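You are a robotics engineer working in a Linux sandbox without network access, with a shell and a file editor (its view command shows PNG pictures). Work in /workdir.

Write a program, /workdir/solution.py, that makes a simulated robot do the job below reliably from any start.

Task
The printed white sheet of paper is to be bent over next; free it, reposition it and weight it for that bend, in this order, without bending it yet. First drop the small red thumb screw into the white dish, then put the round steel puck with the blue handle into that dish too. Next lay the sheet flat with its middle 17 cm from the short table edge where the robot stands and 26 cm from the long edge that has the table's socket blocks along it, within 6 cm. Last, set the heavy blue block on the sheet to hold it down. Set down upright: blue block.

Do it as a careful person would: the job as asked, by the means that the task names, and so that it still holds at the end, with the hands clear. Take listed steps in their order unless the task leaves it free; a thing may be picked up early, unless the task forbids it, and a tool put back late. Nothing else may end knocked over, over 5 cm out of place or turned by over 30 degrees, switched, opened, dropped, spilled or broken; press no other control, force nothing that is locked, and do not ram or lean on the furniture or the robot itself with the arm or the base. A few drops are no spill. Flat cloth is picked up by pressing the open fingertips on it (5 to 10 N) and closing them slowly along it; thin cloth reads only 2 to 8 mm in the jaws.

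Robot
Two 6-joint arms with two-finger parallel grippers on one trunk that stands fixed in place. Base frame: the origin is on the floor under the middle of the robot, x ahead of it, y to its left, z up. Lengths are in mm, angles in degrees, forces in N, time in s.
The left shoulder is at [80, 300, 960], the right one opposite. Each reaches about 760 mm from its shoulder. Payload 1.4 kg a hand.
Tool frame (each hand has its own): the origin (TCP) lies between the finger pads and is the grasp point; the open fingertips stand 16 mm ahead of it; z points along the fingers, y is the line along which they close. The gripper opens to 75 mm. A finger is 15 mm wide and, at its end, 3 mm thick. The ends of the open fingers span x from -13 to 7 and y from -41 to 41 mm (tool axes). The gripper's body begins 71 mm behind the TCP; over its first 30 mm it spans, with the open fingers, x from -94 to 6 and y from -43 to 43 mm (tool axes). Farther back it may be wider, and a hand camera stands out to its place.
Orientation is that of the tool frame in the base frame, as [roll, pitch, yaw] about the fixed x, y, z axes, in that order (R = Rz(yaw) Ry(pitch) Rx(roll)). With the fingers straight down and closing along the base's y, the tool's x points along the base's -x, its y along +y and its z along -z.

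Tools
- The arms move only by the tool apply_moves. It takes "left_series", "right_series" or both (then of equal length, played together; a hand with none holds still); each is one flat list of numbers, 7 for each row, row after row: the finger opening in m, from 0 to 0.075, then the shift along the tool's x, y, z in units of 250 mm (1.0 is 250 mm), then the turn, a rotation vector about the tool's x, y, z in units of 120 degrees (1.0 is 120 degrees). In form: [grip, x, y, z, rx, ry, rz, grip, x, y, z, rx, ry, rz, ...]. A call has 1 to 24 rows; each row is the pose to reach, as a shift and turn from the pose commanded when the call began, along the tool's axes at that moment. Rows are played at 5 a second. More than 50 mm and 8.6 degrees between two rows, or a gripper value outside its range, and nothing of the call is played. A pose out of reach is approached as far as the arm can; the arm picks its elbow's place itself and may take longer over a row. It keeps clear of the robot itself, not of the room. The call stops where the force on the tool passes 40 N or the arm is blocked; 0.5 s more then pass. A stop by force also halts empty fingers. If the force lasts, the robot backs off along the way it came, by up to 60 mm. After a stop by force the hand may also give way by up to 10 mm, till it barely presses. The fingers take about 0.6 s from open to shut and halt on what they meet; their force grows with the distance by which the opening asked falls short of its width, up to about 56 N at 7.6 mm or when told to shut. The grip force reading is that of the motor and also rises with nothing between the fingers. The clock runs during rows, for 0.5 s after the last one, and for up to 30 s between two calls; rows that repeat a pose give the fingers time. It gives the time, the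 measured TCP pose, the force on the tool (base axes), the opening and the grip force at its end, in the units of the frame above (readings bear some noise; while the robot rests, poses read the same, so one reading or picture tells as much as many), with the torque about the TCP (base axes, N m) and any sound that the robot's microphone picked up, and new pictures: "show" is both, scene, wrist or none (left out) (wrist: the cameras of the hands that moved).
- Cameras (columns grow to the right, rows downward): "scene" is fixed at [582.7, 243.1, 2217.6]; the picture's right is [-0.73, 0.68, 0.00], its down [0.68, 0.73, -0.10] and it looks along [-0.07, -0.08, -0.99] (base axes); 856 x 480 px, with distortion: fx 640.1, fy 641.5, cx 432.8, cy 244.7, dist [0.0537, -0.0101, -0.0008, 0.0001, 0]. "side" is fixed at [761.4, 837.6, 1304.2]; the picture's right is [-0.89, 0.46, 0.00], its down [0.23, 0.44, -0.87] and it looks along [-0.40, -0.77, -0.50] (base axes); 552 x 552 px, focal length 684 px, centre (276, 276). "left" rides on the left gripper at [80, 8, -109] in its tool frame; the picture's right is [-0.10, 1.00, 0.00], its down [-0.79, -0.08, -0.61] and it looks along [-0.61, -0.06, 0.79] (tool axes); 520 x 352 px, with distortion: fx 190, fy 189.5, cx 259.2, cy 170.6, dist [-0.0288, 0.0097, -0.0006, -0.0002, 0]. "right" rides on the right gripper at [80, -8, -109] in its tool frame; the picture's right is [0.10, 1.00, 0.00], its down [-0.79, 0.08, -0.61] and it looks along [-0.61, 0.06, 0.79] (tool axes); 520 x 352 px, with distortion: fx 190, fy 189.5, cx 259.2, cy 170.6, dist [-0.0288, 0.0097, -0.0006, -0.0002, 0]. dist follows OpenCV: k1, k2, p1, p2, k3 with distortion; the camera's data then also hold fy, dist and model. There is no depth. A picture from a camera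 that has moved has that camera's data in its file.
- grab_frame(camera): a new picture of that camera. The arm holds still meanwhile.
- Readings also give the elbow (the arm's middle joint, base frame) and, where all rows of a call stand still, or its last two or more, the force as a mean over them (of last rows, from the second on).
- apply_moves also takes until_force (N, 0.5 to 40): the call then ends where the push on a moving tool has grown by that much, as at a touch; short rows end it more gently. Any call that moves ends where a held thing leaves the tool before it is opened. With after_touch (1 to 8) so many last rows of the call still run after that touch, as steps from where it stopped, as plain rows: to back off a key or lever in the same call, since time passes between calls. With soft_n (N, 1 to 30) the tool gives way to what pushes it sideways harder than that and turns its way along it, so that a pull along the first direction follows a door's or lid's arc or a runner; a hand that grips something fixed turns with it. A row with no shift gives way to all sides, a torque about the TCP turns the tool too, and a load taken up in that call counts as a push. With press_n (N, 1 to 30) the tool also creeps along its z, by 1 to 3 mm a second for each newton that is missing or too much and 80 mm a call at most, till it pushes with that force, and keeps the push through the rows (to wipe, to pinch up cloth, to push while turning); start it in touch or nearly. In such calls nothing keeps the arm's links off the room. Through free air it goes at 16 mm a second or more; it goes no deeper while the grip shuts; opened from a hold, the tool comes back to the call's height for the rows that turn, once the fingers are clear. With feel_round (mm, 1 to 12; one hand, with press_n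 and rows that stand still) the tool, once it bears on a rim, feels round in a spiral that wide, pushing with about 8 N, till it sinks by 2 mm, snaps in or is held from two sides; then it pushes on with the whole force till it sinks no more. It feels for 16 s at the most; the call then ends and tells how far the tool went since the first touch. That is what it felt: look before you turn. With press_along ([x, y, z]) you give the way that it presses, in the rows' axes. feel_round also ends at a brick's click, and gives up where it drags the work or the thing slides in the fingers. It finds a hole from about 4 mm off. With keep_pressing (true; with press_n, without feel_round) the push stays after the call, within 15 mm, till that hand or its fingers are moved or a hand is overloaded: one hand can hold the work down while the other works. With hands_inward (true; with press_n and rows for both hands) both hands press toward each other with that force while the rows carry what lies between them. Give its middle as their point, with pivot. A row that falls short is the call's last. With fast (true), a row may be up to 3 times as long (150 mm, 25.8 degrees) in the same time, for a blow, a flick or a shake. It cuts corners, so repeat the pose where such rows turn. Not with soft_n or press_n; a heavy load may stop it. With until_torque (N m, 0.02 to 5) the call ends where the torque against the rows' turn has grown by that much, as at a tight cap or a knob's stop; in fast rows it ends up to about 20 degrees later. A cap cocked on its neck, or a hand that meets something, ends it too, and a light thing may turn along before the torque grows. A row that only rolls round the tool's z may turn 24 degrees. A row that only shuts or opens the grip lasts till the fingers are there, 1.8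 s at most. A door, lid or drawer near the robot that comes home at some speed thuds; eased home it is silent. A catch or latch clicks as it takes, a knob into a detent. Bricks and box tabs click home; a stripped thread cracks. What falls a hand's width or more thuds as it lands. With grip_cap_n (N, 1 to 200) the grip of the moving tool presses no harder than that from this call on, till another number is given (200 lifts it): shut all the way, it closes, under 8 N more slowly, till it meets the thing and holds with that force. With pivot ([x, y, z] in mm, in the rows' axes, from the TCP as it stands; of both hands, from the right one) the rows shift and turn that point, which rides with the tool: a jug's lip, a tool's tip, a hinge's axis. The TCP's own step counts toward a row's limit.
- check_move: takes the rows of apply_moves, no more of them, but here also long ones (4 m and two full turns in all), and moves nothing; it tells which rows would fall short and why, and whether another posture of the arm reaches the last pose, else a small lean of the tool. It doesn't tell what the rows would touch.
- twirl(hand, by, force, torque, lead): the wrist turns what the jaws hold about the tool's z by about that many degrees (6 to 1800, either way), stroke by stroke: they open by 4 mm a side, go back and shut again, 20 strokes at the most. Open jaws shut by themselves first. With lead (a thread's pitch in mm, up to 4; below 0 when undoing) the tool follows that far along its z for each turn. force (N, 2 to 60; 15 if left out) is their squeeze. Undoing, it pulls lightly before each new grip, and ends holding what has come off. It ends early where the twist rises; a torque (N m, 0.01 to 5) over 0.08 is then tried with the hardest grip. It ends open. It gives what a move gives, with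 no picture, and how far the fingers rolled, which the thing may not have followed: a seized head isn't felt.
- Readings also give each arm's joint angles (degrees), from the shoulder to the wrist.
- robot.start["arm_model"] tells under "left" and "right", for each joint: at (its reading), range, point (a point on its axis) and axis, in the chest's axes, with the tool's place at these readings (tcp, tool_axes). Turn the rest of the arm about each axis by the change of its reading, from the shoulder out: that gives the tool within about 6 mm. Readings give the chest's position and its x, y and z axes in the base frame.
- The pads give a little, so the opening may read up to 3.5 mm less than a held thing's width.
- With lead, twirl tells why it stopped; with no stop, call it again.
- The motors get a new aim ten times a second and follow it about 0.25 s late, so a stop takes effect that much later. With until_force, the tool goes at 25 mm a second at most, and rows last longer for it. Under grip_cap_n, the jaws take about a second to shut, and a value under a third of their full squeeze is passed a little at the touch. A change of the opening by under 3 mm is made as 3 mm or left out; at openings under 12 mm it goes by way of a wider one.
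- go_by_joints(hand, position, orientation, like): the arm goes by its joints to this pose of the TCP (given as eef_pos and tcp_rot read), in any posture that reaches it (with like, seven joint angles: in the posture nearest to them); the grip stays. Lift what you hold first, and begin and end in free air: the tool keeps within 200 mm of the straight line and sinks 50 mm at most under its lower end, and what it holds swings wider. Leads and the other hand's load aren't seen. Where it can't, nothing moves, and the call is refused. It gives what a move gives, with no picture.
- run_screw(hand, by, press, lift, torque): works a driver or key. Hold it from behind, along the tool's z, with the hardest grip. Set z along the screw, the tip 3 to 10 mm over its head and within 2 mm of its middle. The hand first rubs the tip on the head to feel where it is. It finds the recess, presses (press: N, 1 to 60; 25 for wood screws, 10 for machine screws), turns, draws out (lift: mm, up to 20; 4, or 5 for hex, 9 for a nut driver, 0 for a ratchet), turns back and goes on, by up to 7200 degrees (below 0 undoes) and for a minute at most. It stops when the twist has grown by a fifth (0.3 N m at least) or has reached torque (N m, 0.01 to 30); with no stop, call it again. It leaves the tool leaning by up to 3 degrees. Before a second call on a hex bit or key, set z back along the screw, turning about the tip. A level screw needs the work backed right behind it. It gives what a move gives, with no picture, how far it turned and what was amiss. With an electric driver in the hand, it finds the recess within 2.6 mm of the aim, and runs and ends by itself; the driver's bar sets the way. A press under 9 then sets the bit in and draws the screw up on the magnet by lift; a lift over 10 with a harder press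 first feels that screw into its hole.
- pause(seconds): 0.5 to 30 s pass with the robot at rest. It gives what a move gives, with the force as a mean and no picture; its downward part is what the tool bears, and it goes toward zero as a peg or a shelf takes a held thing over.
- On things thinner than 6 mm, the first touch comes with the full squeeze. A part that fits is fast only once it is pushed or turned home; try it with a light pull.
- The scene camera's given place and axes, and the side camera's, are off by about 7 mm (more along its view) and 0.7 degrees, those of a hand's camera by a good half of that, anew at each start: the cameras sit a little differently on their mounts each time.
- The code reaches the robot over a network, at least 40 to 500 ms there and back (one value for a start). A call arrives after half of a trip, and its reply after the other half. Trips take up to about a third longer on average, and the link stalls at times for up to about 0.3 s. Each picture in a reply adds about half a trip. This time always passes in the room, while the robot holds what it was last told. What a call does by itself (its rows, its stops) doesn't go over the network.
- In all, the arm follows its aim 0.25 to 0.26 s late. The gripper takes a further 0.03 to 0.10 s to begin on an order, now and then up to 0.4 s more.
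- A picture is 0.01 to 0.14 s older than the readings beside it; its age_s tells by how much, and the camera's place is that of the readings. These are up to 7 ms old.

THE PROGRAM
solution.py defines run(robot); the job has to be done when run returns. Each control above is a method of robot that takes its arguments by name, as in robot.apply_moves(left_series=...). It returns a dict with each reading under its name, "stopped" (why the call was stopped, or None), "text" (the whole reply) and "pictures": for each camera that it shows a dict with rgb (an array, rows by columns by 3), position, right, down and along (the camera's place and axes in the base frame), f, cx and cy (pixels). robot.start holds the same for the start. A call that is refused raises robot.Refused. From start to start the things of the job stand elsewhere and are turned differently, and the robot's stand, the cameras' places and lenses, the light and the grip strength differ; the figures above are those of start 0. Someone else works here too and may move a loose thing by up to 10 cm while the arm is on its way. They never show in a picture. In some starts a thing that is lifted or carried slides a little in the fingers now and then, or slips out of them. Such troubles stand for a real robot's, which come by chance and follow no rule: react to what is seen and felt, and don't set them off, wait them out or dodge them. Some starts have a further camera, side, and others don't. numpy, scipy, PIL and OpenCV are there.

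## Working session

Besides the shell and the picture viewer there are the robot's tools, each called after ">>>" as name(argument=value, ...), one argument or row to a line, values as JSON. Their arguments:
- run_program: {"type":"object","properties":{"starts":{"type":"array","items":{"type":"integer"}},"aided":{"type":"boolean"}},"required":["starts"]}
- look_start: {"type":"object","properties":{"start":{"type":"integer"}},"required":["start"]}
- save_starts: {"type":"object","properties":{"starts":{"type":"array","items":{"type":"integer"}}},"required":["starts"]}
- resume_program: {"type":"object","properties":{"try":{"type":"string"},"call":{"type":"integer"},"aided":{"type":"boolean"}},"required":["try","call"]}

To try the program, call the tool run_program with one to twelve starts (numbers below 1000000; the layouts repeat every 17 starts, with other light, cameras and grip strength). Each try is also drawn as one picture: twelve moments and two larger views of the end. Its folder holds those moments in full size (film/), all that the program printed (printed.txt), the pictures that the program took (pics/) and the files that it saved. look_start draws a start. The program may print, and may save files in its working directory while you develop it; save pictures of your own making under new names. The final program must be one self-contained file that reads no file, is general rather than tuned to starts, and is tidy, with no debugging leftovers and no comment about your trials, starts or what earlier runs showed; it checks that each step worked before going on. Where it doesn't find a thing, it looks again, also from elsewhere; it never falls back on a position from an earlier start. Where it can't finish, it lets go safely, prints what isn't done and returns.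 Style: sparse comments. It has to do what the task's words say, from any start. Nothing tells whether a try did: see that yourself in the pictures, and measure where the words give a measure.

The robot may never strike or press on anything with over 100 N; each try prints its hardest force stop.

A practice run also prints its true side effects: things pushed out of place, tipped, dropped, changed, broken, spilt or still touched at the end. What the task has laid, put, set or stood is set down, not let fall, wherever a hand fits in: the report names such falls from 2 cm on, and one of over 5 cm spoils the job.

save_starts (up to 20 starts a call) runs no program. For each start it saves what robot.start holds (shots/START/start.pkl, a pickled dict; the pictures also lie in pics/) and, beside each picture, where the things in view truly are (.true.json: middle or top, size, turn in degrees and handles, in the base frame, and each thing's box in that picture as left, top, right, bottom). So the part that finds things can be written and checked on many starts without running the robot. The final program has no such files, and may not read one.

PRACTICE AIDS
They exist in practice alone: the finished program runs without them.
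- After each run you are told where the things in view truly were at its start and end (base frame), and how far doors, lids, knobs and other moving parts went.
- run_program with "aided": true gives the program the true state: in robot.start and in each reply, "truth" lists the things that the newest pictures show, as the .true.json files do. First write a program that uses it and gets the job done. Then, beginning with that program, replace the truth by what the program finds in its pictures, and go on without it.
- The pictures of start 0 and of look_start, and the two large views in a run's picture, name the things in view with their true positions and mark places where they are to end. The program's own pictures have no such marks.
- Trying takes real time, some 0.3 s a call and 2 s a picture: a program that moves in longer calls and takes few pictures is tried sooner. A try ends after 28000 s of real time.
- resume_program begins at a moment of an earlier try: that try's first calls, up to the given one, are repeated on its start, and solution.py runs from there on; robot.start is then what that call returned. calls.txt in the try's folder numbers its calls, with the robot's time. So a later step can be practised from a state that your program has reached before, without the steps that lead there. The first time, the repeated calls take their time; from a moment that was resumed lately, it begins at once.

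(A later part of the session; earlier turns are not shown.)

```bash
cd /workdir && cat src/c_job.py && cat util.py mont.py t7.py && ls runs runs/007_start4 runs/007_start4/pics
```

```text
# ---------------------------------------------------------------- the job

GRIP_HEIGHT = {"screw": 29.0, "puck": 35.0, "block": 28.0}
GRIP_WIDTH = {"screw": (1.5, 30), "puck": (14, 46), "block": (44, 62)}


@dataclass
class Load:
    name: str
    place: np.ndarray   # the middle of its foot, in the tool frame
    tilt: float


@dataclass
class Grasp:
    hand: Hand
    heading: float
    tilt: float
    cost: float


def clearance(points, obstacles):
    """Least distance from the points to the upright cylinders (x, y, radius, top)."""
    if not len(obstacles):
        return np.inf
    beside = norm(points[:, None, :2] - obstacles[:, :2], axis=2) - obstacles[:, 2]
    return np.maximum(beside, points[:, None, 2] - obstacles[:, 3]).min()


class Job:
    def __init__(self, robot):
        self.robot = robot
        self.left, self.right = self.hands = Hand(robot, "left"), Hand(robot, "right")
        self.grid = np.zeros(2)
        self.corner = None
        self.things = {}

    # ------------------------------------------------------------ looking

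    def find_table(self):
        """Tie the hands to the grid of holes and find the corner between the two named edges."""
        origins = []
        for hand in self.hands:
            if len(hand.look(np.zeros(2), self.robot.start["pictures"][hand.side]).holes):
                origins += [-hand.offset[:2]] * (1 + 3 * len(hand.mounts))
            hand.offset = np.zeros(3)
        if origins:
            self.grid = np.angle(np.exp(2j * np.pi * np.array(origins) / PITCH).sum(0)) * PITCH / (2 * np.pi)
        dlog('grid', self.grid)  #DEV
        self.left.park()
        hand, edges = self.right, ([], [])
        hand.shift(UP * 50)
        for reach, heading in ((400, -5), (430, -15), (430, 5), (360, -10), (460, -20)):
            hand.move((np.r_[(hand.base + reach * ahead(heading))[:2], TRAVEL_Z + 20], tool_axes(heading, 12)))
            view = hand.look(self.grid)
            for axis, found in enumerate(edges):
                found += filter(None, [find_table_edge(view, axis, -1)])
            dlog('edges', edges)  #DEV
            if all(np.sum(np.abs(np.array(found) - np.median(found or 0)) < 8) > 1 for found in edges):
                break
        if not all(edges):
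            raise Trouble("the table's edges were not seen")
        self.corner = np.array([np.median(found) for found in edges])

    @property
    def goal(self):
        return np.r_[self.corner + GOAL_FROM_CORNER, TABLE_Z]

    def find(self, view, name, near=None, within=150.0):
        inset = {"sheet": 60, "dish": 20}.get(name, 0)
        low, high = self.corner + inset, self.corner + [WORK_DEPTH, 950] - inset
        if near is not None:
            low, high = np.maximum(low, near[:2] - within), np.minimum(high, near[:2] + within)
        if name in KINDS:
            thing = find_coloured(view, name, low, high)
        else:
            thing = (find_dish if name == "dish" else find_sheet)(view, low, high)
        dev_thing(name, thing, '' if name in KINDS else np.array(view.dev) * 100)  #DEV
        return thing

    def scene(self):
        reply = self.robot.grab_frame(camera="scene")
        dev_frame(reply)  #DEV
        view = View(reply["pictures"]["scene"])
        fit_to_grid(view, self.grid, 3, 2000)
        dev_look(None, view)  #DEV
        return view

    def survey(self):
        for hand in self.hands:
            hand.park()
        view = self.scene()
        self.things = {name: self.find(view, name) for name in ("sheet", "dish", *KINDS)}

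    def need(self, name):
        if not self.things[name]:
            raise Trouble(f"the {name} was not found")
        return self.things[name]

    # ------------------------------------------------------------ planning

    def obstacles(self, *leave_out):
        sizes = {name: (kind.radius, kind.height) for name, kind in KINDS.items()}
        sizes["dish"] = (DISH_RADIUS + 2, DISH_HEIGHT)
        return np.array([[*self.things[name].pos[:2], radius, TABLE_Z + height]
                         for name, (radius, height) in sizes.items()
                         if self.things[name] and name not in leave_out])

    def grip_point(self, name, thing):
        return np.r_[thing.pos[:2], TABLE_Z + (GRIP_HEIGHT[name] if thing.upright else 21)]

    def plan_grasp(self, hand, name, thing):
        """The hand's best way to take the thing, or None if it is out of reach."""
        point = self.grip_point(name, thing)
        outward = bearing(point - hand.base)
        if name == "block":
            choices = [(thing.yaw + 90 * k, 0 if k % 2 else 8) for k in range(4)]
        elif thing.upright:
            choices = [(outward + swing, 0) for swing in range(-40, 41, 10)]
        else:
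            choices = [(thing.yaw + swing + flip, abs(swing)) for swing in (-20, -10, 0, 10, 20) for flip in (0, 180)]
        obstacles, grasps = self.obstacles(name), []
        for (heading, cost), tilt in product(choices, range(0, 53, 2)):
            heading = outward + wrap(heading - outward, 360)
            axes = tool_axes(heading, tilt)
            stretch = hand.stretch(point, axes)
            if stretch > ARM_STRETCH + 8:
                continue
            outline = hand_outline(OPEN) @ axes.T + point
            way_in = np.vstack([outline + (UP - 0.6 * ahead(heading)) * rise for rise in (0, 15, 30, 45)])
            cost += 0.1 * abs(heading - outward) + 0.3 * abs(tilt - 25) + 2 * max(tilt - 42, 0)
            cost += 0.03 * max(stretch - ARM_STRETCH + 25, 0) ** 2 + 3 * max(20 - clearance(way_in, obstacles), 0)
            grasps.append(Grasp(hand, heading, tilt, cost))
        return min(grasps, key=lambda grasp: grasp.cost, default=None)

    def carrying_pose(self, hand, foot):
        """The pose that has the load's foot at the given place, with the hand facing outward."""
        axes = tool_axes(bearing(foot - hand.base), hand.load.tilt)
        return foot - axes @ hand.load.place, axes

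    # ------------------------------------------------------------ handling

    def sight(self, hand, name, thing):
        """Where the thing is now, as the hand's camera has it."""
        view = hand.look(self.grid)
        seen = self.find(view, name, thing.pos)
        if seen is None:
            raise Trouble(f"the {name} is no longer in view")
        if not len(view.holes):
            # Without the holes the picture gives a direction but no sure distance.
            sighting = seen.pos - view.pos
            error = thing.pos - view.pos - sighting * norm(thing.pos - view.pos) / norm(sighting)
            dlog('      by direction', error)  #DEV
            if norm(error) < 12:
                hand.offset = hand.offset + error
                return thing
        self.things[name] = seen
        return seen

    def pick(self, name, grasp):
        hand, thing = grasp.hand, self.things[name]
        dlog('PICK', name, hand.side, grasp.heading, grasp.tilt, grasp.cost)  #DEV
        rises = [TRAVEL_Z - self.grip_point(name, thing)[2], 50, 22, 7, 0]
        stage = 0
        hand.grip = OPEN
        for _ in range(14):
            way_in = UP - 0.6 * ahead(grasp.heading)
            axes = tool_axes(grasp.heading, grasp.tilt)
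            hand.move((self.grip_point(name, thing) + way_in * rises[stage], axes), pace=14 if stage else 40)
            before = thing
            if stage < 4:
                thing = self.sight(hand, name, thing)
            if stage == 0:
                grasp = self.plan_grasp(hand, name, thing)
                if grasp is None:
                    raise Trouble(f"the {name} is out of the hand's reach")
            elif norm(thing.pos - before.pos) > 20:
                raise Trouble(f"the {name} has moved")
            miss = axes.T @ (self.grip_point(name, thing) + way_in * rises[stage] - hand.pos)
            dlog('      stage', stage, 'miss', miss)  #DEV
            if np.all(np.abs(miss) < [(30, 30, 30), (12, 7, 12), (8, 4, 8), (6, 4, 6), (3.5, 3, 3.5)][stage]):
                stage += 1
                if stage == len(rises):
                    break
        else:
            raise Trouble(f"the hand did not settle at the {name}")
        hand.set_grip(0, grip_cap_n=200 if name == "block" else 30)
        foot = np.r_[thing.pos[:2], TABLE_Z]
        place = hand.axes.T @ (foot - hand.pos) * [1, 0, 1]
        hand.load = Load(name, place, np.degrees(np.arccos(-hand.axes[2, 2])))
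        self.check_hold(hand)

    def check_hold(self, hand):
        least, most = GRIP_WIDTH[hand.load.name]
        if not least < hand.gap < most:
            raise Trouble(f"the {hand.load.name} is not in the fingers")

    def carry(self, hand, foot):
        """Take the load to over the given place, no higher than its way demands."""
        load = hand.load
        start = hand.pos + hand.axes @ load.place
        heading = bearing(hand.axes[:, 1]) - 90
        start[2] = max(start[2], TABLE_Z + 20)
        axes = tool_axes(heading, load.tilt)
        for _ in range(4):
            if (hand.pos + hand.axes @ load.place)[2] > start[2] - 6:
                break
            hand.move((start - axes @ load.place, axes), pace=10)
            self.check_hold(hand)
        obstacles, kind = self.obstacles(load.name), KINDS[load.name]
        shares = np.linspace(0, 1, int(norm(foot - start) / 15) + 2)
        feet = start + shares[:, None] * (foot - start)
        feet[1:-1, 2] = min(start[2], foot[2])
        turns = [tool_axes(heading + share * wrap(bearing(foot - hand.base) - heading, 360), load.tilt)
                 for share in shares]
        for place, axes in zip(feet[1:], turns[1:]):
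            outline = np.vstack([(hand_outline(hand.gap) - load.place) @ axes.T, cylinder(kind.radius, 0, 20)])
            while clearance(outline + place, obstacles) < 18:
                place[2] += 3
        feet[:, 2] = (feet[:, 2] - 1.5 * norm(feet[:, None, :2] - feet[:, :2], axis=2)).max(1)
        hand.move(*[(place - axes @ load.place, axes) for place, axes in zip(feet, turns)], pace=20)
        self.check_hold(hand)

    def set_down(self, hand, foot):
        """Lower the load till it bears at the given place, let go and draw back."""
        pos, axes = self.carrying_pose(hand, foot)
        for rise in (30, 12, 0):
            if hand.pos[2] > pos[2] + rise + 5:
                hand.move((pos + UP * rise, axes), pace=8)
        if hand.load.name != "screw":
            heights = [hand.pos[2]]
            while len(heights) < 12 and (len(heights) < 4 or heights[-4] - heights[-1] > 3):
                hand.shift(-5 * UP)
                heights.append(hand.pos[2])
        dev_frame(self.robot.grab_frame(camera=hand.side)); dev_thing(hand.load.name, Thing(hand.pos + hand.axes @ hand.load.place), 'AT RELEASE')  #DEV
        self.let_go(hand)

    def let_go(self, hand):
        hand.set_grip(hand.gap + (25 if hand.load.name == "block" else 11))
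        hand.load = None
        hand.shift(UP * 45 - hand.axes[:, 2] * 20, pace=12)

    def put_in_dish(self, name):
        thing, dish = self.need(name), self.need("dish")
        hand = min(self.hands, key=lambda h: norm(dish.pos - h.base))
        self.take(name, hand)
        outward = ahead(bearing(dish.pos - hand.base))
        self.carry(hand, dish.pos + 22 * UP - 25 * outward)
        dish = self.sight(hand, "dish", dish)
        if name == "screw":
            aside = -16 * outward
        else:
            aside = 12 * outward
        foot = np.r_[(dish.pos + aside)[:2], TABLE_Z + DISH_FLOOR + (6 if name == "screw" else 2)]
        hand.move(self.carrying_pose(hand, foot + 55 * UP), pace=12)
        self.set_down(hand, foot)
        hand.look(self.grid); dev_thing(name, dish, 'DISH-THING')  #DEV

    def take(self, name, hand):
        """Get the thing into this hand; the other one fetches it if it lies too far off."""
        grasp = self.plan_grasp(hand, name, self.things[name])
        if grasp is None or grasp.cost > 30:
            other = self.left if hand is self.right else self.right
            fetch = self.plan_grasp(other, name, self.things[name])
            if fetch and (grasp is None or fetch.cost < grasp.cost - 15):
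                self.pick(name, fetch)
                foot = np.r_[self.corner[0] + 130, 30, TABLE_Z]
                self.carry(other, foot + 20 * UP)
                self.set_down(other, foot)
                self.survey()
                grasp = self.plan_grasp(hand, name, self.need(name))
        if grasp is None:
            raise Trouble(f"the {name} is out of reach")
        self.pick(name, grasp)

    def slide_sheet(self):
        """Press the fingertips on the sheet ahead of its middle and draw it along."""
        sheet, hand = self.need("sheet"), self.right
        way = self.goal - sheet.pos
        spot = sheet.pos + 60 * way / norm(way)
        heading = bearing(spot + way / 2 - hand.base)
        tilt = next((t for t in range(10, 46, 2) if hand.stretch(spot + 16 * UP, tool_axes(heading, t)) < 480), 45)
        axes = tool_axes(heading, tilt)
        touch = spot - axes @ [6, 0, 16]
        hand.move((np.r_[(touch - 40 * ahead(heading))[:2], TRAVEL_Z], axes), grip=50, pace=40)
        hand.look(self.grid)
        for rise in (35, 8):
            hand.move((touch + rise * UP, axes), pace=14)
        hand.shift(np.zeros(3), hold=8, press_n=5)
        hand.shift(way, pace=10, press_n=5)
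        hand.shift(60 * UP, pace=12)

    def weight_sheet(self):
        self.need("block")
        sheet = self.need("sheet")
        self.take("block", self.left)
        foot = np.r_[self.corner[0] + 130, 40, TABLE_Z]
        self.carry(self.left, foot + 20 * UP)
        self.left.look(self.grid)
        self.set_down(self.left, foot)
        self.survey()
        self.take("block", self.right)
        self.carry(self.right, sheet.pos + 20 * UP)
        self.set_down(self.right, sheet.pos)


def run(robot):
    job = Job(robot)
    job.find_table()
    job.survey()
    job.put_in_dish("screw")
    job.survey()
    job.put_in_dish("puck")
    job.survey()
    job.slide_sheet()
    job.survey()
    job.weight_sheet()
    job.survey()
import pickle,cv2,numpy as np,json
def load(s): return pickle.load(open(f'/workdir/shots/{s}/start.pkl','rb'))
def truth(s):
    th={}
    for c in ['scene','left','right','side']:
        try: d=json.load(open(f'/workdir/shots/{s}/pics/000_{c}.true.json'))
        except: continue
        for t in d['things']: th.setdefault(t['name'],t)
    return th
def project(p,P):
    P=np.asarray(P,float)-np.asarray(p['position'])
    z=P@np.asarray(p['along']); z=np.maximum(z,1e-3)
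    x=P@np.asarray(p['right'])/z; y=P@np.asarray(p['down'])/z
    k1,k2,p1,p2,k3=p.get('dist',np.zeros(5))
    r2=x*x+y*y; k=1+r2*(k1+r2*(k2+r2*k3))
    xd=x*k+2*p1*x*y+p2*(r2+2*x*x); yd=y*k+p1*(r2+2*y*y)+2*p2*x*y
    return np.stack([p['cx']+p['f']*xd,p['cy']+p.get('fy',p['f'])*yd],-1)
def ortho(p,z=800,x0=250,x1=1000,y0=-600,y1=650,res=2):
    xs=np.arange(x1,x0,-res); ys=np.arange(y1,y0,-res)
    X,Y=np.meshgrid(xs,ys,indexing='ij')
    uv=project(p,np.stack([X,Y,np.full(X.shape,z)],-1)).astype(np.float32)
    return cv2.remap(np.ascontiguousarray(p['rgb']),uv[...,0],uv[...,1],cv2.INTER_LINEAR)
def loadpic(path):
    p=json.load(open(path.replace('.png','.json')))
    p={k:(np.array(v) if isinstance(v,list) else v) for k,v in p.items()}
    p['rgb']=cv2.imread(path)[:,:,::-1].copy()
    return p
import sys,cv2,numpy as np,glob,os
cols=int(sys.argv[1]); w=int(sys.argv[2]); ims=[]
for f in sys.argv[3:]:
    im=cv2.imread(f); h=int(w*352/520); k=min(w/im.shape[1],h/im.shape[0]); im=cv2.resize(im,None,fx=k,fy=k,interpolation=cv2.INTER_AREA if k<1 else cv2.INTER_CUBIC)
    c=np.zeros((h,w,3),np.uint8); c[:im.shape[0],:im.shape[1]]=im[:h,:w]
    cv2.putText(c,os.path.basename(f)[:-4],(4,16),0,.5,(0,0,255),1); ims.append(c)
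while len(ims)%cols: ims.append(ims[0]*0)
cv2.imwrite('/workdir/view/o.png',np.vstack([np.hstack(ims[i:i+cols]) for i in range(0,len(ims),cols)]))
from util import load,truth
import sys,time; sys.path.insert(0,'src')
from a_vision import *
np.set_printoptions(precision=1,suppress=True,linewidth=200)
NM=dict(screw='thumb screw',puck='polishing puck',block='riser block',dish='porcelain dish',sheet='data sheet')
L={}
for s in range(80):
    d=load(s); v=View(d['pictures']['scene']); T={k:truth(s)[n] for k,n in NM.items()}; t0=time.time()
    assert fit_to_grid(v,np.array([22,5.2]),3,2000)
    sc=np.array(T['sheet']['centre'][:2]); lo=sc+[-175,-450]; hi=lo+[WORK_DEPTH,960]
    for n in NM:
        if n=='dish': t=find_dish(v,lo,hi); q=v.dev
        elif n=='sheet': t=find_sheet(v,lo,hi); q=[v.dev]
        else: t=find_coloured(v,n,lo,hi); q=[t.misfit,t.upright,len(v.found)] if t else None
        if t is None: print(s,n,'none',q); continue
        e=t.pos[:2]-T[n]['centre'][:2]; ye=wrap(t.yaw-T[n].get('yaw',12),180) if n in('sheet','block') else 0
        if norm(e)>6 or abs(ye)>6 or not t.upright: print(s,n,e,round(ye),np.round(q,2).tolist())
        else: L.setdefault(n,[]).append(np.r_[e,ye,q])
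    w=View(d['pictures']['right']); fit_to_grid(w,np.array([22,5.2]),10,450)
    E=[find_table_edge(a,ax,sg) for a,ax,sg in((v,0,-1),(v,1,-1),(v,1,1),(w,0,-1),(w,1,-1))]
    L.setdefault('edges',[]).append([np.nan if e is None else e-r for e,r in zip(E,[lo[0],lo[1],hi[1],lo[0],lo[1]])])
print(time.time()-t0)
np.set_printoptions(precision=2)
for n,a in L.items(): print(n,len(a),*np.nanpercentile(a,[0,50,100],axis=0),np.isnan(a).sum(0))
runs:
002_start2
006_start4
007_start4

runs/007_start4:
calls.txt
film
film.png
log.txt
pics
printed.txt
solution.py
views.pkl

runs/007_start4/pics:
000_left.json
000_left.png
000_right.json
000_right.png
000_scene.json
000_scene.png
000_side.json
000_side.png
005_right.json
005_right.png
007_right.json
007_right.png
009_right.json
009_right.png
012_right.json
012_right.png
014_right.json
014_right.png
016_scene.json
016_scene.png
019_left.json
019_left.png
021_left.json
021_left.png
023_left.json
023_left.png
026_left.json
026_left.png
034_left.json
034_left.png
040_left.json
040_left.png
044_left.json
044_left.png
046_scene.json
046_scene.png
049_left.json
049_left.png
051_left.json
051_left.png
053_left.json
053_left.png
056_left.json
056_left.png
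064_left.json
064_left.png
073_left.json
073_left.png
077_left.json
077_left.png
080_scene.json
080_scene.png
083_right.json
083_right.png
092_scene.json
092_scene.png
095_left.json
095_left.png
097_left.json
097_left.png
099_left.json
099_left.png
102_left.json
102_left.png
104_left.json
104_left.png
106_left.json
106_left.png
116_left.json
116_left.png
122_left.json
122_left.png
127_scene.json
127_scene.png
129_right.json
129_right.png
132_right.json
132_right.png
134_right.json
134_right.png
136_right.json
136_right.png
152_right.json
152_right.png
157_scene.json
157_scene.png
```

```bash
cd /workdir && sed 's/  */ /g; s/\[ /[/g; s/mount.*pos/pos/' runs/007_start4/log.txt; cat runs/007_start4/printed.txt
```

```text
0 look 75 (75, 132) off [2.6 -6.7 -0.1] tw [-0.8 -6.5 -1.6] pos [402.9 292.2 899.2]
0 look 78 (78, 130) off [2. 19.2 1.1] tw [-1.1 0.8 -4.1] pos [399.9 -284. 885.3]
grid [-2.3 6.3]
1 l t3 dp [-121.7 261.5 40.7] pos [276.6 556.8 940.7] lag [-2. -3.6 0.7] tilt 14.8 F [-2.2, -3.7, -0.8] g 75.1 0.0 
2 r t5 dp [0. 0. 50.] pos [395.4 -303.4 927.8] lag [-2.5 -0.2 -6.4] tilt 1.7 F [0.0, -0.3, -1.8] g 75.1 0.1 
3 r t6 dp [63.2 -31.6 12.2] pos [458. -332.3 948.1] lag [-3.1 2.5 1.7] tilt 12.7 F [-6.3, 1.3, -1.3] g 75.1 0.0 
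4 look 120 (120, 180) off [-1.5 2.4 -0.3] tw [-1.3 1.2 -4.3] pos [456.5 -329.9 947.8]
edges ([], [np.float64(-498.7)])
5 r t8 dp [19. -81.5 -7.8] pos [478.7 -411.8 940.4] lag [0.2 2. 2.1] tilt 12.8 F [-6.0, 2.3, -1.8] g 75.1 0.1 
6 look 108 (108, 183) off [-1.1 4.2 -0.9] tw [-1.1 1.4 -4.2] pos [479.1 -410. 939.8]
edges ([], [np.float64(-498.7), np.float64(-499.7)])
7 r t10 dp [9.3 147.3 0.2] pos [487.3 -267.1 939.2] lag [-1. -2.4 1.3] tilt 11.8 F [-2.6, -1.1, -0.5] g 75.1 0.0 
8 look 119 (119, 260) off [-1.4 -0.7 -0.3] tw [-0.9 1.3 -4. ] pos [487. -272. 939.8]
edges ([], [np.float64(-498.7), np.float64(-499.7), np.float64(-498.7)])
9 r t12 dp [-72.4 -90.6 0.2] pos [415.8 -358.7 936.6] lag [0.3 1.5 -2.1] tilt 10.9 F [3.9, 0.0, 0.1] g 75.1 0.1 
10 look 108 (108, 171) off [-1.4 3.2 -1.7] tw [-1. 1.2 -4.2] pos [415.8 -354.8 935.2]
edges ([np.float64(379.7)], [np.float64(-498.7), np.float64(-499.7), np.float64(-498.7), np.float64(-490.7)])
11 r t14 dp [76.6 -102.6 4.8] pos [492.1 -457. 945.2] lag [-0. 1.9 3.1] tilt 13.3 F [-8.4, 3.3, -2.1] g 75.1 0.0 
12 look 93 (93, 132) off [-0.8 4.8 -0.7] tw [-1.1 1.4 -4.2] pos [492.7 -455.4 946.2]
edges ([np.float64(379.7)], [np.float64(-498.7), np.float64(-499.7), np.float64(-498.7), np.float64(-490.7), np.float64(-499.7)])
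13 r t16 dp [-214. -105.1 -6.2] pos [280.6 -561.9 935.4] lag [1.9 0.5 -1.5] tilt 14.0 F [1.6, -1.0, 0.9] g 75.1 0.1 
 93.048584 sheet [550. -49.9 800. ] yaw 12 up mis 0.0 err [0. 0.1] z None yaw None tilt None
 [89.2 35.8] dish [462.9 220.4 851. ] yaw 0 up mis 0.0 err [-0.1 0.4] z [800.0, 852.0] yaw -177.0 tilt 0
 screw [476.7 -44.6 804.5] yaw -1 up mis 0.3 err [0.7 1.4] z [800.0, 828.0] yaw 128.0 tilt 0
 puck [536.1 54.1 824.5] yaw -3 up mis 0.5 err [2.1 3.1] z [800.0, 850.0] yaw 4.0 tilt 0
 block [636.4 268.3 822. ] yaw 123 up mis 1.0 err [0.4 1.3] z [800.0, 855.0] yaw 124.0 tilt 0
PICK screw left -39.58747344725805 30 1.7616455938144076
15 l t24 dp [158.1 -566.6 -20.7] pos [436.7 -4.3 921.8] lag [-0. 2. 2.5] tilt 30.2 F [1.7, -0.9, 1.4] g 75.1 0.0 
16 look 72 (72, 168) off [-6.2 12.8 8. ] tw [-1.5 -5.8 -1.5] pos [430.5 8.5 929.8]
 screw [477.2 -20.4 804.5] yaw 14 up mis 0.3 err [1.2 25.6] z [800.0, 828.0] yaw 128.0 tilt 0
 stage 0 miss [5.1 7.4 8.4]
17 l t26 dp [22.9 -10.7 -50.8] pos [449.1 -4.8 879.9] lag [-4.3 -0.7 3.4] tilt 29.7 F [-3.5, 3.4, -0.1] g 75.1 0.1 
18 look 0 (31, 139) off [-6.2 12.8 8. ] tw [-1.5 -5.8 -1.5] pos [449.1 -4.8 879.9]
 screw [478.1 -19.3 804.5] yaw 1 up mis 0.3 err [2.1 26.7] z [800.0, 828.0] yaw 128.0 tilt 0
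 by direction [-0.9 -1.1 -0. ]
 stage 1 miss [-1.2 6.1 1.7]
19 l t28 dp [18.5 -6.5 -28.9] pos [468.1 -11.5 851.5] lag [-2.9 0.2 3.8] tilt 30.2 F [-8.5, 4.9, -0.1] g 75.1 0.1 
20 look 0 (5, 109) off [-7.1 11.7 8. ] tw [-1.5 -5.8 -1.5] pos [468.1 -11.5 851.5]
 screw [477. -22. 804.5] yaw -1 up mis 0.2 err [1. 24.] z [800.0, 828.0] yaw 128.0 tilt 0
 by direction [0.6 1.2 -0.4]
 stage 2 miss [0.3 -2.8 -0.1]
21 l t30 dp [5.1 -7.5 -15. ] pos [475.4 -18.2 835.4] lag [-1.3 -0.1 3.3] tilt 30.2 F [-10.4, 8.2, 0.0] g 75.1 0.1 
22 look 0 (6, 107) off [-6.5 12.8 7.5] tw [-1.5 -5.8 -1.5] pos [475.4 -18.2 835.4]
 screw [475.9 -21.6 804.5] yaw 1 up mis 0.2 err [-0.1 24.4] z [800.0, 828.0] yaw 128.0 tilt 0
 by direction [1.2 1.2 0.1]
 stage 3 miss [1.1 -2.5 -1.2]
23 l t31 dp [0.6 -3.5 -6.5] pos [476.5 -18.3 829. ] lag [-2. 2.1 3.3] tilt 29.8 F [-5.0, 5.4, 0.4] g 75.1 0.0 
 stage 4 miss [-1.6 -1.3 0.9]
24 l t35 dp [0. 0. 0.] pos [479.3 -20.4 830. ] lag [0.8 -0. 4.3] tilt 30.1 F [-3.9, 2.2, 0.7] g 4.6 31.6 
25 l t37 dp [-0. -0. 20.] pos [476.6 -18.2 838.2] lag [-1.9 2.2 -7.5] tilt 28.9 F [-2.4, 1.6, -3.0] g 4.6 30.9 
26 l t38 dp [2.7 -2.2 11.8] pos [478.5 -20. 846. ] lag [-2.6 2.7 -11.5] tilt 29.4 F [-2.5, 1.3, -2.4] g 4.6 31.3 
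27 l t42 dp [-38.5 244.9 57. ] pos [442.7 221.1 911.9] lag [0.1 -1.1 -2.6] tilt 31.3 F [7.1, -2.8, 0.9] g 4.6 31.3 
28 look 51 (51, 154) off [-2.5 19.4 11.2] tw [-1. -6.3 -1.5] pos [445.5 226.4 915.5]
 [64.3 33.1] dish [464.1 245.5 851. ] yaw 0 up mis 0.0 err [1.1 25.5] z [800.0, 852.0] yaw -177.0 tilt 0
29 l t44 dp [4.6 22. -17.5] pos [449.8 247.4 903.6] lag [-0.3 -2.1 3. ] tilt 30.9 F [-3.2, 0.2, 0.9] g 4.6 32.0 
30 l t46 dp [0.3 1. -30.6] pos [450.5 248.2 874.2] lag [0.1 -2.3 4.2] tilt 30.3 F [-4.1, 0.5, 1.0] g 4.6 31.1 
31 l t48 dp [-0.4 0.2 -19.2] pos [451.1 248.9 855.6] lag [1. -1.8 4.8] tilt 30.2 F [0.4, -0.1, 2.0] g 4.6 31.7 
32 l t49 dp [-1. -0.5 -12.6] pos [450.2 249.1 842.9] lag [1.1 -1.1 4.7] tilt 30.0 F [-0.1, 0.2, 0.6] g 4.6 31.4 
 AT RELEASE screw [448.4 249.3 812.9] yaw 0 up mis 0.0 err [1.4 24.3] z [815.0, 843.0] yaw 154.0 tilt 2
34 l t51 dp [0. 0. 0.] pos [450.2 249.4 842.6] lag [1.1 -0.8 4.4] tilt 30.0 F [-0.3, -0.5, 1.8] g 15.7 0.0 
35 l t53 dp [-9.9 1.3 62.3] pos [437.3 251.3 894. ] lag [-1.9 -0.2 -6.5] tilt 28.8 F [-2.9, 0.3, -3.0] g 15.7 0.1 
36 look 57 (57, 137) off [-1.9 21.3 10.4] tw [-0.9 -6.4 -1.7] pos [437.9 253.2 893.2]
 DISH-THING screw [464.1 245.5 851. ] yaw 0 up mis 0.0 err [7.1 25.5] z [804.0, 832.0] yaw 124.0 tilt 0
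37 l t56 dp [-159.2 307.1 46.8] pos [281. 558.6 947. ] lag [0.4 -1.9 0.5] tilt 16.0 F [-0.9, -2.5, -1.8] g 15.7 0.1 
 93.06154 sheet [550. -49.9 800. ] yaw 12 up mis 0.0 err [0. 0.1] z None yaw None tilt None
 [85.9 36.6] dish [462.8 220.3 851. ] yaw 0 up mis 0.0 err [-0.2 0.3] z [800.0, 852.0] yaw -177.0 tilt 0
 screw [458.5 222.6 804.5] yaw -3 up mis 0.6 err [1.5 2.6] z [804.0, 832.0] yaw 124.0 tilt 0
 puck [536.2 54. 824.5] yaw -3 up mis 0.5 err [2.2 3. ] z [800.0, 850.0] yaw 4.0 tilt 0
 block [636.4 268.2 822. ] yaw 123 up mis 1.0 err [0.4 1.2] z [800.0, 855.0] yaw 124.0 tilt 0
PICK puck left -27.315659239555032 32 2.1
39 l t63 dp [209.9 -481.2 -27. ] pos [489.9 80.8 920.9] lag [-0.5 1.5 1.4] tilt 32.0 F [-9.3, 6.8, -3.3] g 75.1 0.0 
40 look 66 (66, 191) off [-4.8 15.4 10.9] tw [-1.4 -5.9 -1.8] pos [487. 74.9 921.4]
 puck [539. 74.7 824.5] yaw 1 up mis 0.5 err [5. 23.7] z [800.0, 850.0] yaw 4.0 tilt 0
 stage 0 miss [4.7 23.7 -1.3]
41 l t65 dp [24.9 12.5 -36.4] pos [510.4 85. 886.4] lag [-2. -0.9 2.8] tilt 30.0 F [-11.4, 4.4, -0.8] g 75.1 0.1 
42 look 0 (47, 197) off [-4.8 15.4 10.9] tw [-1.4 -5.9 -1.8] pos [510.4 85. 886.4]
 puck [540.4 73.9 824.5] yaw -5 up mis 0.6 err [6.4 22.9] z [800.0, 850.0] yaw 4.0 tilt 0
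 by direction [-0.5 0.3 -0.8]
 stage 1 miss [-0.5 2.8 1. ]
43 l t67 dp [17.2 -5. -28.6] pos [525.9 82. 857.2] lag [-3.2 0.7 3.1] tilt 29.5 F [-5.6, 2.3, -0.2] g 75.1 0.1 
44 look 0 (37, 174) off [-5.3 15.8 10.1] tw [-1.4 -5.9 -1.8] pos [525.9 82. 857.2]
 puck [542.1 71.9 824.5] yaw 13 up mis 1.0 err [8.1 20.9] z [800.0, 850.0] yaw 4.0 tilt 0
 by direction [-0.6 1.4 -1.8]
 stage 2 miss [-3.3 -2. 0.1]
45 l t69 dp [9.9 -6.8 -13.4] pos [536.6 75.2 842.9] lag [-1.8 -0.5 4. ] tilt 30.5 F [-7.3, 3.8, 1.1] g 75.1 0.1 
46 look 0 (7, 155) off [-5.9 17.1 8.3] tw [-1.4 -5.9 -1.8] pos [536.6 75.2 842.9]
 puck [539.1 73.2 824.5] yaw 6 up mis 1.0 err [5.1 22.2] z [800.0, 850.0] yaw 4.0 tilt 0
 by direction [0.5 1.2 -0.3]
 stage 3 miss [1.7 -0.7 -0.3]
47 l t70 dp [2. -1.7 -7.6] pos [540.3 74.9 834.8] lag [-0.5 -0.3 3.8] tilt 30.2 F [-10.5, 6.5, -0.1] g 75.1 0.0 
 stage 4 miss [0.8 -0.8 -0.7]
48 l t74 dp [0. 0. 0.] pos [541.8 74. 834. ] lag [1. -1.2 3. ] tilt 30.5 F [3.6, -1.4, 0.8] g 18.8 28.7 
49 l t76 dp [-0. -0.1 20. ] pos [536.3 77. 839.9] lag [-4.5 1.9 -11.1] tilt 28.7 F [-3.8, 1.7, -1.9] g 18.8 28.4 
50 l t77 dp [5.5 -3.1 14.1] pos [541.9 74.9 853.7] lag [-4.3 2.9 -11.4] tilt 29.8 F [5.7, -2.8, -1.2] g 18.8 29.3 
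51 l t80 dp [-100.8 149.7 53.3] pos [444.1 220.2 912.8] lag [-1.3 -1.5 -5.6] tilt 31.3 F [4.3, -1.1, -1.4] g 18.8 28.6 
52 look 48 (48, 139) off [-2.7 18.9 11.3] tw [-1. -6.3 -1.6] pos [446.9 220.8 916.1]
 [48.2 34.7] dish [462.9 246.7 851. ] yaw 0 up mis 0.0 err [-0.1 26.7] z [800.0, 852.0] yaw -177.0 tilt 0
53 l t82 dp [30.6 23.1 -18.1] pos [472.3 245.7 901.3] lag [-6.5 0.2 -2.3] tilt 30.6 F [-5.8, 0.1, -2.8] g 18.8 28.5 
54 l t84 dp [5.2 -1.8 -28.3] pos [483. 242.9 878.8] lag [-1. -0.8 3.5] tilt 31.4 F [0.9, -0.3, 1.7] g 18.8 28.4 
55 l t86 dp [-5.5 1. -23.8] pos [483. 243.3 863.7] lag [4.4 -1.4 12.2] tilt 31.8 F [1.5, -0.9, 5.3] g 18.6 28.5 
56 l t88 dp [-5.5 0.6 -20.7] pos [490.4 242.4 861.3] lag [17.3 -3. 30.5] tilt 34.1 F [-3.3, 0.5, 11.5] g 18.6 28.3 
57 l t88 dp [0. 0. -5.] pos [491.2 242.1 861.1] lag [18.1 -3.3 35.3] tilt 34.4 F [-3.1, 0.1, 14.2] g 18.6 28.5 
58 l t89 dp [0. 0. -5.] pos [495.7 241.8 861.1] lag [22.6 -3.6 40.3] tilt 35.5 F [-2.0, 0.4, 13.8] g 18.6 27.9 
59 l t90 dp [0. 0. -5.] pos [503.3 239.9 860.2] lag [30.2 -5.5 44.4] tilt 37.2 F [-3.2, 0.3, 13.1] g 18.6 27.9 
 AT RELEASE puck [504.4 239.7 826.1] yaw 0 up mis 0.0 err [22.4 19.7] z [823.0, 890.0] yaw 26.0 tilt 20
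61 l t92 dp [0. 0. 0.] pos [486. 243.4 828.7] lag [12.9 -2. 12.9] tilt 32.3 F [0.4, -0.7, 3.3] g 29.6 0.0 
62 l t94 dp [-10.6 1.4 61.9] pos [460.1 247.5 870.3] lag [-2.4 0.8 -7.4] tilt 28.3 F [1.2, -0.1, -3.2] g 29.6 0.0 
63 look 0 (24, 129) off [-2.7 18.9 11.3] tw [-1. -6.3 -1.6] pos [460.1 247.5 870.3]
 DISH-THING puck [462.9 246.7 851. ] yaw 0 up mis 0.0 err [-9.1 20.7] z [800.0, 868.0] yaw 25.0 tilt 20
64 l t98 dp [-181.4 312.8 69.7] pos [281.3 556.9 948.2] lag [0.3 -2.7 0.8] tilt 16.1 F [-4.1, -6.5, -2.7] g 29.6 0.0 
 94.125565 sheet [553.1 -47.3 800. ] yaw 14 up mis 0.0 err [1.1 2.7] z None yaw None tilt None
 [82.1 36.5] dish [459.7 222.6 851. ] yaw 0 up mis 0.0 err [0.7 0.6] z [800.0, 852.0] yaw 179.0 tilt 0
 screw [441.5 225.6 804.5] yaw 34 up mis 1.2 err [-0.5 2.6] z [804.0, 832.0] yaw 121.0 tilt 0
 puck [479.5 236.5 815.5] yaw 35 LYING mis 1.2 err [7.5 10.5] z [800.0, 868.0] yaw 25.0 tilt 20
 block [636.3 268.4 822. ] yaw 123 up mis 1.0 err [0.3 1.4] z [800.0, 855.0] yaw 124.0 tilt 0
66 r t104 dp [232.4 446.9 -15.4] pos [510.7 -117.6 924.4] lag [-0.4 -2.1 2.8] tilt 21.2 F [0.9, -1.2, 1.2] g 49.9 0.1 
67 look 0 (96, 372) off [-0.8 4.8 -0.7] tw [-1.1 1.4 -4.2] pos [510.7 -117.6 924.4]
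68 r t107 dp [41.5 10.4 -72.3] pos [551.8 -103.4 853.9] lag [-0.8 1.8 4.6] tilt 19.8 F [-9.9, -3.4, -1.5] g 49.9 0.0 
69 r t109 dp [0.4 -3.8 -28.8] pos [553.8 -106.2 828.9] lag [0.8 2.8 8.4] tilt 20.2 F [-0.1, 1.3, 2.7] g 49.9 0.1 
70 r t111 dp [0. 0. 0.] pos [566.7 -102.7 818.5] lag [13.7 6.3 -2. ] tilt 21.7 F [-6.8, -1.1, 3.6] g 49.9 0.0 
71 r t116 dp [-3.4 -191.4 0. ] pos [598.1 -286. 818.4] lag [48.5 14.4 -2.1] tilt 27.8 F [4.5, 2.0, 7.8] g 49.9 0.1 
72 r t118 dp [0. 0. 60.] pos [560.7 -294.2 828.7] lag [11.1 6.2 -51.8] tilt 18.3 F [-0.7, 1.1, -2.2] g 49.9 0.0 
73 r t122 dp [-282. -266.3 111.3] pos [282.6 -563. 950.8] lag [15.1 3.8 -41.1] tilt 16.3 F [-1.1, 2.6, -1.8] g 49.9 0.1 
 92.500015 sheet [566.9 -230.4 800. ] yaw 12 up mis 0.0 err [0.9 2.6] z None yaw None tilt None
 [82.2 33.1] dish [459.7 222.6 851. ] yaw 0 up mis 0.0 err [0.7 0.6] z [800.0, 852.0] yaw 179.0 tilt 0
 screw [441.5 225.6 804.5] yaw 48 up mis 1.2 err [-0.5 2.6] z [804.0, 832.0] yaw 121.0 tilt 0
 puck [477.7 232.5 824.5] yaw -41 up mis 2.1 err [5.7 6.5] z [800.0, 868.0] yaw 25.0 tilt 20
 block [636.4 268.3 822. ] yaw 123 up mis 1.0 err [0.4 1.3] z [800.0, 855.0] yaw 124.0 tilt 0
PICK block left -56.942699518783776 50 43.23047399697027
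75 l t130 dp [325. -242.4 -28.2] pos [605.5 320. 922.9] lag [-0.5 2.8 3.7] tilt 49.5 F [-8.7, -2.0, -2.5] g 74.8 0.0 
76 look 51 (51, 142) off [6. 26.7 4.9] tw [-4. -2. 2.2] pos [614.2 327.8 916.5]
 block [636.5 293.1 822. ] yaw 126 up mis 0.8 err [0.5 26.1] z [800.0, 855.0] yaw 124.0 tilt 0
 stage 0 miss [6.2 -0.2 -12.9]
77 l t134 dp [-2. -52.2 -38.5] pos [612.8 274.4 878.4] lag [0.2 1.6 4. ] tilt 32.8 F [-3.9, 1.6, -0.4] g 74.8 0.1 
78 look 0 (44, 150) off [6. 26.7 4.9] tw [-4. -2. 2.2] pos [612.8 274.4 878.4]
 block [626.2 300.9 822. ] yaw 120 up mis 2.0 err [-9.8 33.9] z [800.0, 855.0] yaw 124.0 tilt 0
 by direction [8.1 -9.5 2. ]
 stage 1 miss [3.3 13.8 -1.6]
79 l t136 dp [-11. 9.1 -0.4] pos [601.2 279.1 866.6] lag [-0.4 -2.8 -7.4] tilt 31.0 F [5.7, -1.5, -0.7] g 74.8 0.0 
80 look 0 (43, 152) off [6. 26.7 4.9] tw [-4. -2. 2.2] pos [601.2 279.1 866.6]
 block [627.3 301.4 822. ] yaw 121 up mis 2.1 err [-8.7 34.4] z [800.0, 855.0] yaw 124.0 tilt 0
 by direction [-0.4 -0. -0.5]
 stage 1 miss [-9.2 3. -8.4]
81 l t138 dp [14.7 14.2 -16. ] pos [613.6 293.6 861.2] lag [-2.3 -2.5 3.8] tilt 32.6 F [-6.4, -0.5, 0.7] g 74.8 0.0 
82 look 0 (28, 137) off [5.6 26.7 4.3] tw [-4. -2. 2.2] pos [613.6 293.6 861.2]
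 block [625.3 299.8 822. ] yaw 124 up mis 2.0 err [-10.7 32.8] z [800.0, 855.0] yaw 124.0 tilt 0
 by direction [0.1 0.7 0.6]
 stage 2 miss [5.5 -1.8 10.5]
83 l t139 dp [1.8 -1. -11.8] pos [615.5 294.3 851.4] lag [-2.2 -1.5 5.2] tilt 32.2 F [-4.5, 0.5, 0.3] g 74.8 0.0 
84 look 0 (30, 142) off [5.6 27.3 4.9] tw [-4. -2. 2.2] pos [615.5 294.3 851.4]
 block [627.3 299.8 822. ] yaw 123 up mis 2.0 err [-8.7 32.8] z [800.0, 855.0] yaw 124.0 tilt 0
 by direction [-0.9 1.3 -0.2]
 stage 2 miss [1.2 -2.4 0.7]
85 l t141 dp [8.1 2.9 -16.2] pos [623.6 297.9 834.4] lag [-1.3 -2.1 4.7] tilt 32.1 F [-12.9, 1.4, 0.4] g 74.8 0.0 
86 look 0 (27, 119) off [4.7 28.6 4.7] tw [-4. -2. 2.2] pos [623.6 297.9 834.4]
 block [629.4 301.1 822. ] yaw 123 up mis 1.8 err [-6.6 34.1] z [800.0, 855.0] yaw 124.0 tilt 0
 by direction [-1.3 1. -1.1]
 stage 3 miss [-0.9 -0.6 -1.4]
87 l t142 dp [3.8 2. -5.3] pos [626.3 300.9 828. ] lag [-1.2 -2.1 4.7] tilt 32.1 F [-7.7, -0.8, 0.7] g 74.8 0.1 
 stage 4 miss [0.1 0.1 -0. ]
88 l t144 dp [0. 0. 0.] pos [626.7 302.1 830.6] lag [-0.8 -0.9 7.3] tilt 32.4 F [-8.4, 0.3, 0.7] g 50.5 57.6 
89 l t145 dp [-0.2 0.2 20. ] pos [624.8 302.3 833.4] lag [-2.6 -0.9 -9.9] tilt 31.7 F [-0.1, -1.0, -3.1] g 49.9 55.5 
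90 l t147 dp [1.7 0. 17.2] pos [618.3 302.9 835.3] lag [-10.8 -0.3 -25.2] tilt 30.2 F [-2.3, 0.5, -6.1] g 49.9 55.9 
91 l t148 dp [8.2 -0.6 15.3] pos [617. 303.1 835.4] lag [-20.3 0.4 -40.4] tilt 30.0 F [9.6, -1.2, -5.6] g 49.9 55.4 
92 l t149 dp [9.5 -0.8 15.2] pos [613.4 303.3 837.2] lag [-33.5 1.4 -53.8] tilt 29.3 F [12.5, -1.7, -8.6] g 49.9 56.0 
93 l t154 dp [-102.7 -263.9 13.4] pos [512.6 60. 852.6] lag [-31.6 22. -51.8] tilt 29.7 F [-4.9, 2.9, -9.2] g 49.9 55.7 
94 look 0 (33, 142) off [3.5 29.6 3.6] tw [-4. -2. 2.2] pos [512.6 60. 852.6]
95 l t156 dp [-1.9 -20.6 -10. ] pos [509.7 40.6 845.8] lag [-32.5 23.2 -48.6] tilt 31.6 F [-1.9, 1.5, -7.3] g 49.9 56.1 
96 l t157 dp [1. -1.2 -15.2] pos [509.2 40.9 829. ] lag [-34. 24.6 -50.2] tilt 32.1 F [-0.1, -0.1, -7.9] g 49.9 56.1 
97 l t158 dp [0. 0. -5.] pos [511.2 39.5 827.9] lag [-32. 23.2 -46.3] tilt 32.8 F [-2.0, 1.8, -6.1] g 49.9 55.3 
98 l t159 dp [0. 0. -5.] pos [512.3 38.7 827.6] lag [-30.9 22.4 -41.6] tilt 33.2 F [1.7, -0.3, -5.1] g 49.9 55.2 
99 l t160 dp [0. 0. -5.] pos [514.9 37.5 827.2] lag [-28.3 21.2 -37. ] tilt 34.2 F [2.0, -1.4, -2.6] g 49.9 55.2 
 AT RELEASE block [515. 37.9 796.6] yaw 0 up mis 0.0 err [2. 41.9] z [800.0, 858.0] yaw 60.0 tilt 3
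101 l t162 dp [0. 0. 0.] pos [537.6 22.6 849.5] lag [-5.6 6.3 -14.7] tilt 41.6 F [-0.4, -0.2, -2.0] g 74.8 0.0 
102 l t164 dp [-11.5 6.7 60. ] pos [531.8 25.9 911.7] lag [0.1 3. -12.4] tilt 43.0 F [0.3, 0.0, -3.2] g 74.8 0.1 
103 l t168 dp [-253.1 534.4 28.3] pos [279.3 555.4 953.3] lag [0.7 -2. 0.9] tilt 16.1 F [-0.9, -2.3, -1.1] g 74.8 0.1 
 92.53222 sheet [566.9 -230.4 800. ] yaw 12 up mis 0.0 err [0.9 2.6] z None yaw None tilt None
 [82.5 32.2] dish [459.7 222.6 851. ] yaw 0 up mis 0.0 err [0.7 0.6] z [800.0, 852.0] yaw 179.0 tilt 0
 screw [441.4 225.5 804.5] yaw 21 up mis 1.2 err [-0.6 2.5] z [804.0, 832.0] yaw 121.0 tilt 0
 puck [477.7 232.5 824.5] yaw -27 up mis 2.1 err [5.7 6.5] z [800.0, 868.0] yaw 25.0 tilt 20
 block [512.9 -2.6 822. ] yaw 60 up mis 1.0 err [-0.1 1.4] z [800.0, 855.0] yaw 59.0 tilt 0
PICK block right 59.97027176334594 26 10.96676816912433
105 r t176 dp [202.7 512.6 -30.8] pos [485.9 -54.7 923.3] lag [15.7 -0.5 -37.8] tilt 26.0 F [-8.6, -3.9, -2.2] g 75.1 0.0 
106 look 100 (100, 195) off [3. -2.7 -3.1] tw [-1.1 0.9 -3.8] pos [489.7 -62.2 920.9]
 block [513. -2.5 822. ] yaw 60 up mis 0.8 err [-0. 1.5] z [800.0, 855.0] yaw 59.0 tilt 0
 stage 0 miss [-6.9 9.8 4.4]
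107 r t178 dp [8.1 33.8 -42.9] pos [495.4 -28.9 878.1] lag [13.3 -1.1 -37.7] tilt 26.0 F [-4.7, -3.2, -1.1] g 75.1 0.0 
108 look 65 (65, 186) off [3.7 -2.8 -3.6] tw [-1.3 0.8 -3.9] pos [496.1 -29. 877.6]
 block [513.3 -2.4 822. ] yaw 60 up mis 0.7 err [0.3 1.6] z [800.0, 855.0] yaw 59.0 tilt 0
 stage 1 miss [-1.6 -1.4 0.4]
109 r t179 dp [10.6 15.2 -27.6] pos [506.6 -12.8 850.3] lag [13.2 -0. -37.4] tilt 25.7 F [-6.6, -4.6, -0.6] g 75.1 0.0 
110 look 0 (53, 180) off [3.7 -2.8 -3.6] tw [-1.3 0.8 -3.9] pos [506.6 -12.8 850.3]
 block [513. -2.6 822. ] yaw 59 up mis 1.5 err [-0. 1.4] z [800.0, 855.0] yaw 59.0 tilt 0
 by direction [0.2 0. 0.1]
 stage 2 miss [1.1 -0.4 -0. ]
111 r t181 dp [4.4 6.7 -15.4] pos [511.3 -6.9 835.1] lag [13.4 -0.9 -37.2] tilt 26.0 F [-4.3, -3.5, -1.1] g 75.1 0.1 
112 look 0 (32, 157) off [3.9 -2.8 -3.5] tw [-1.3 0.8 -3.9] pos [511.3 -6.9 835.1]
 block [512.1 -3.7 822. ] yaw 61 up mis 2.2 err [-0.9 0.3] z [800.0, 855.0] yaw 59.0 tilt 0
 by direction [0.7 0.2 0.8]
 stage 3 miss [0.3 1. 0.9]
113 r t183 dp [1.3 4.2 -7.9] pos [513.5 -1.9 828. ] lag [13.5 -0.3 -37.2] tilt 26.0 F [-5.5, -4.7, -0.1] g 75.1 0.0 
 stage 4 miss [0.5 -0.1 -0.2]
114 r t184 dp [0. 0. 0.] pos [513.7 -2.2 828. ] lag [13.7 -0.6 -37.2] tilt 25.9 F [-7.6, -4.4, -0.5] g 58.0 59.1 
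115 r t186 dp [0.1 -0. 20. ] pos [508.4 -6.2 830.3] lag [8.4 -4.6 -54.9] tilt 24.1 F [-9.6, -6.9, -4.7] g 58.0 58.8 
116 r t187 dp [5.4 4. 17.7] pos [505.9 -7.4 832.2] lag [0.5 -9.7 -70.7] tilt 22.9 F [0.1, -0.7, -7.3] g 58.0 59.1 
117 r t188 dp [7.9 5.2 15.8] pos [507.7 -6.6 832.6] lag [-5.5 -14.1 -86.1] tilt 23.4 F [2.5, 0.9, -8.6] g 58.0 59.0 
118 r t190 dp [6.1 4.4 15.4] pos [510.9 -3.2 835.4] lag [-8.4 -15.1 -98.7] tilt 24.5 F [11.8, 7.3, -10.3] g 58.0 59.5 
119 r t194 dp [56.5 -227.1 12.6] pos [559.8 -215. 852.6] lag [-16. 0.3 -94.1] tilt 25.2 F [-5.1, -0.7, -11.3] g 58.0 59.0 
120 r t195 dp [7.6 -15.3 -12.6] pos [569. -230.2 849.7] lag [-14.3 0.4 -84.4] tilt 27.0 F [8.6, 2.0, -8.8] g 58.0 59.0 
121 r t197 dp [-1.6 -0.1 -21.7] pos [566.3 -231. 833.6] lag [-15.4 -0.3 -78.8] tilt 26.3 F [-2.7, -0.5, -7.7] g 58.0 58.9 
122 r t198 dp [0. 0. -5.] pos [567.7 -230.6 830.1] lag [-14. 0.1 -77.3] tilt 26.5 F [0.9, 0.2, -6.8] g 58.0 58.8 
123 r t199 dp [0. 0. -5.] pos [569.1 -230.5 829.8] lag [-12.6 0.2 -72.6] tilt 26.8 F [1.7, 0.4, -4.7] g 58.0 58.7 
124 r t200 dp [0. 0. -5.] pos [569.3 -230.4 829.5] lag [-12.4 0.3 -67.9] tilt 26.9 F [4.9, 1.2, -2.1] g 58.0 58.8 
125 r t201 dp [0. 0. -5.] pos [569.2 -230.3 829.2] lag [-12.5 0.4 -63.2] tilt 26.9 F [5.3, 1.2, 0.0] g 58.0 59.0 
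 AT RELEASE block [569.2 -230.1 801.2] yaw 0 up mis 0.0 err [6.2 -2.1] z [800.0, 855.0] yaw 7.0 tilt 0
127 r t202 dp [0. 0. 0.] pos [592.1 -227.2 840.8] lag [10.4 3.5 -51.6] tilt 32.9 F [3.1, 1.3, -1.6] g 74.8 0.0 
128 r t205 dp [-10.8 -1.4 61.8] pos [585. -228.5 903.9] lag [14.1 3.7 -50.3] tilt 33.7 F [3.8, 0.5, -2.1] g 74.8 0.1 
129 r t208 dp [-306.3 -332.1 36.1] pos [280.7 -559.4 949.5] lag [16.1 4.9 -40.8] tilt 16.0 F [1.3, 1.5, 0.3] g 74.8 0.0 
 92.48567 sheet [566.9 -230.4 800. ] yaw 12 up mis 0.0 err [0.9 1.6] z None yaw None tilt None
 [82.2 32.5] dish [459.7 222.6 851. ] yaw 0 up mis 0.0 err [0.7 0.6] z [800.0, 852.0] yaw 179.0 tilt 0
 screw [441.4 225.5 804.5] yaw 16 up mis 1.2 err [-0.6 2.5] z [804.0, 832.0] yaw 121.0 tilt 0
 puck [477.7 232.3 824.5] yaw 13 up mis 2.2 err [5.7 6.3] z [800.0, 868.0] yaw 25.0 tilt 20
 block [564.4 -228.3 822. ] yaw 8 up mis 1.7 err [1.4 -0.3] z [800.0, 855.0] yaw 7.0 tilt 0
```

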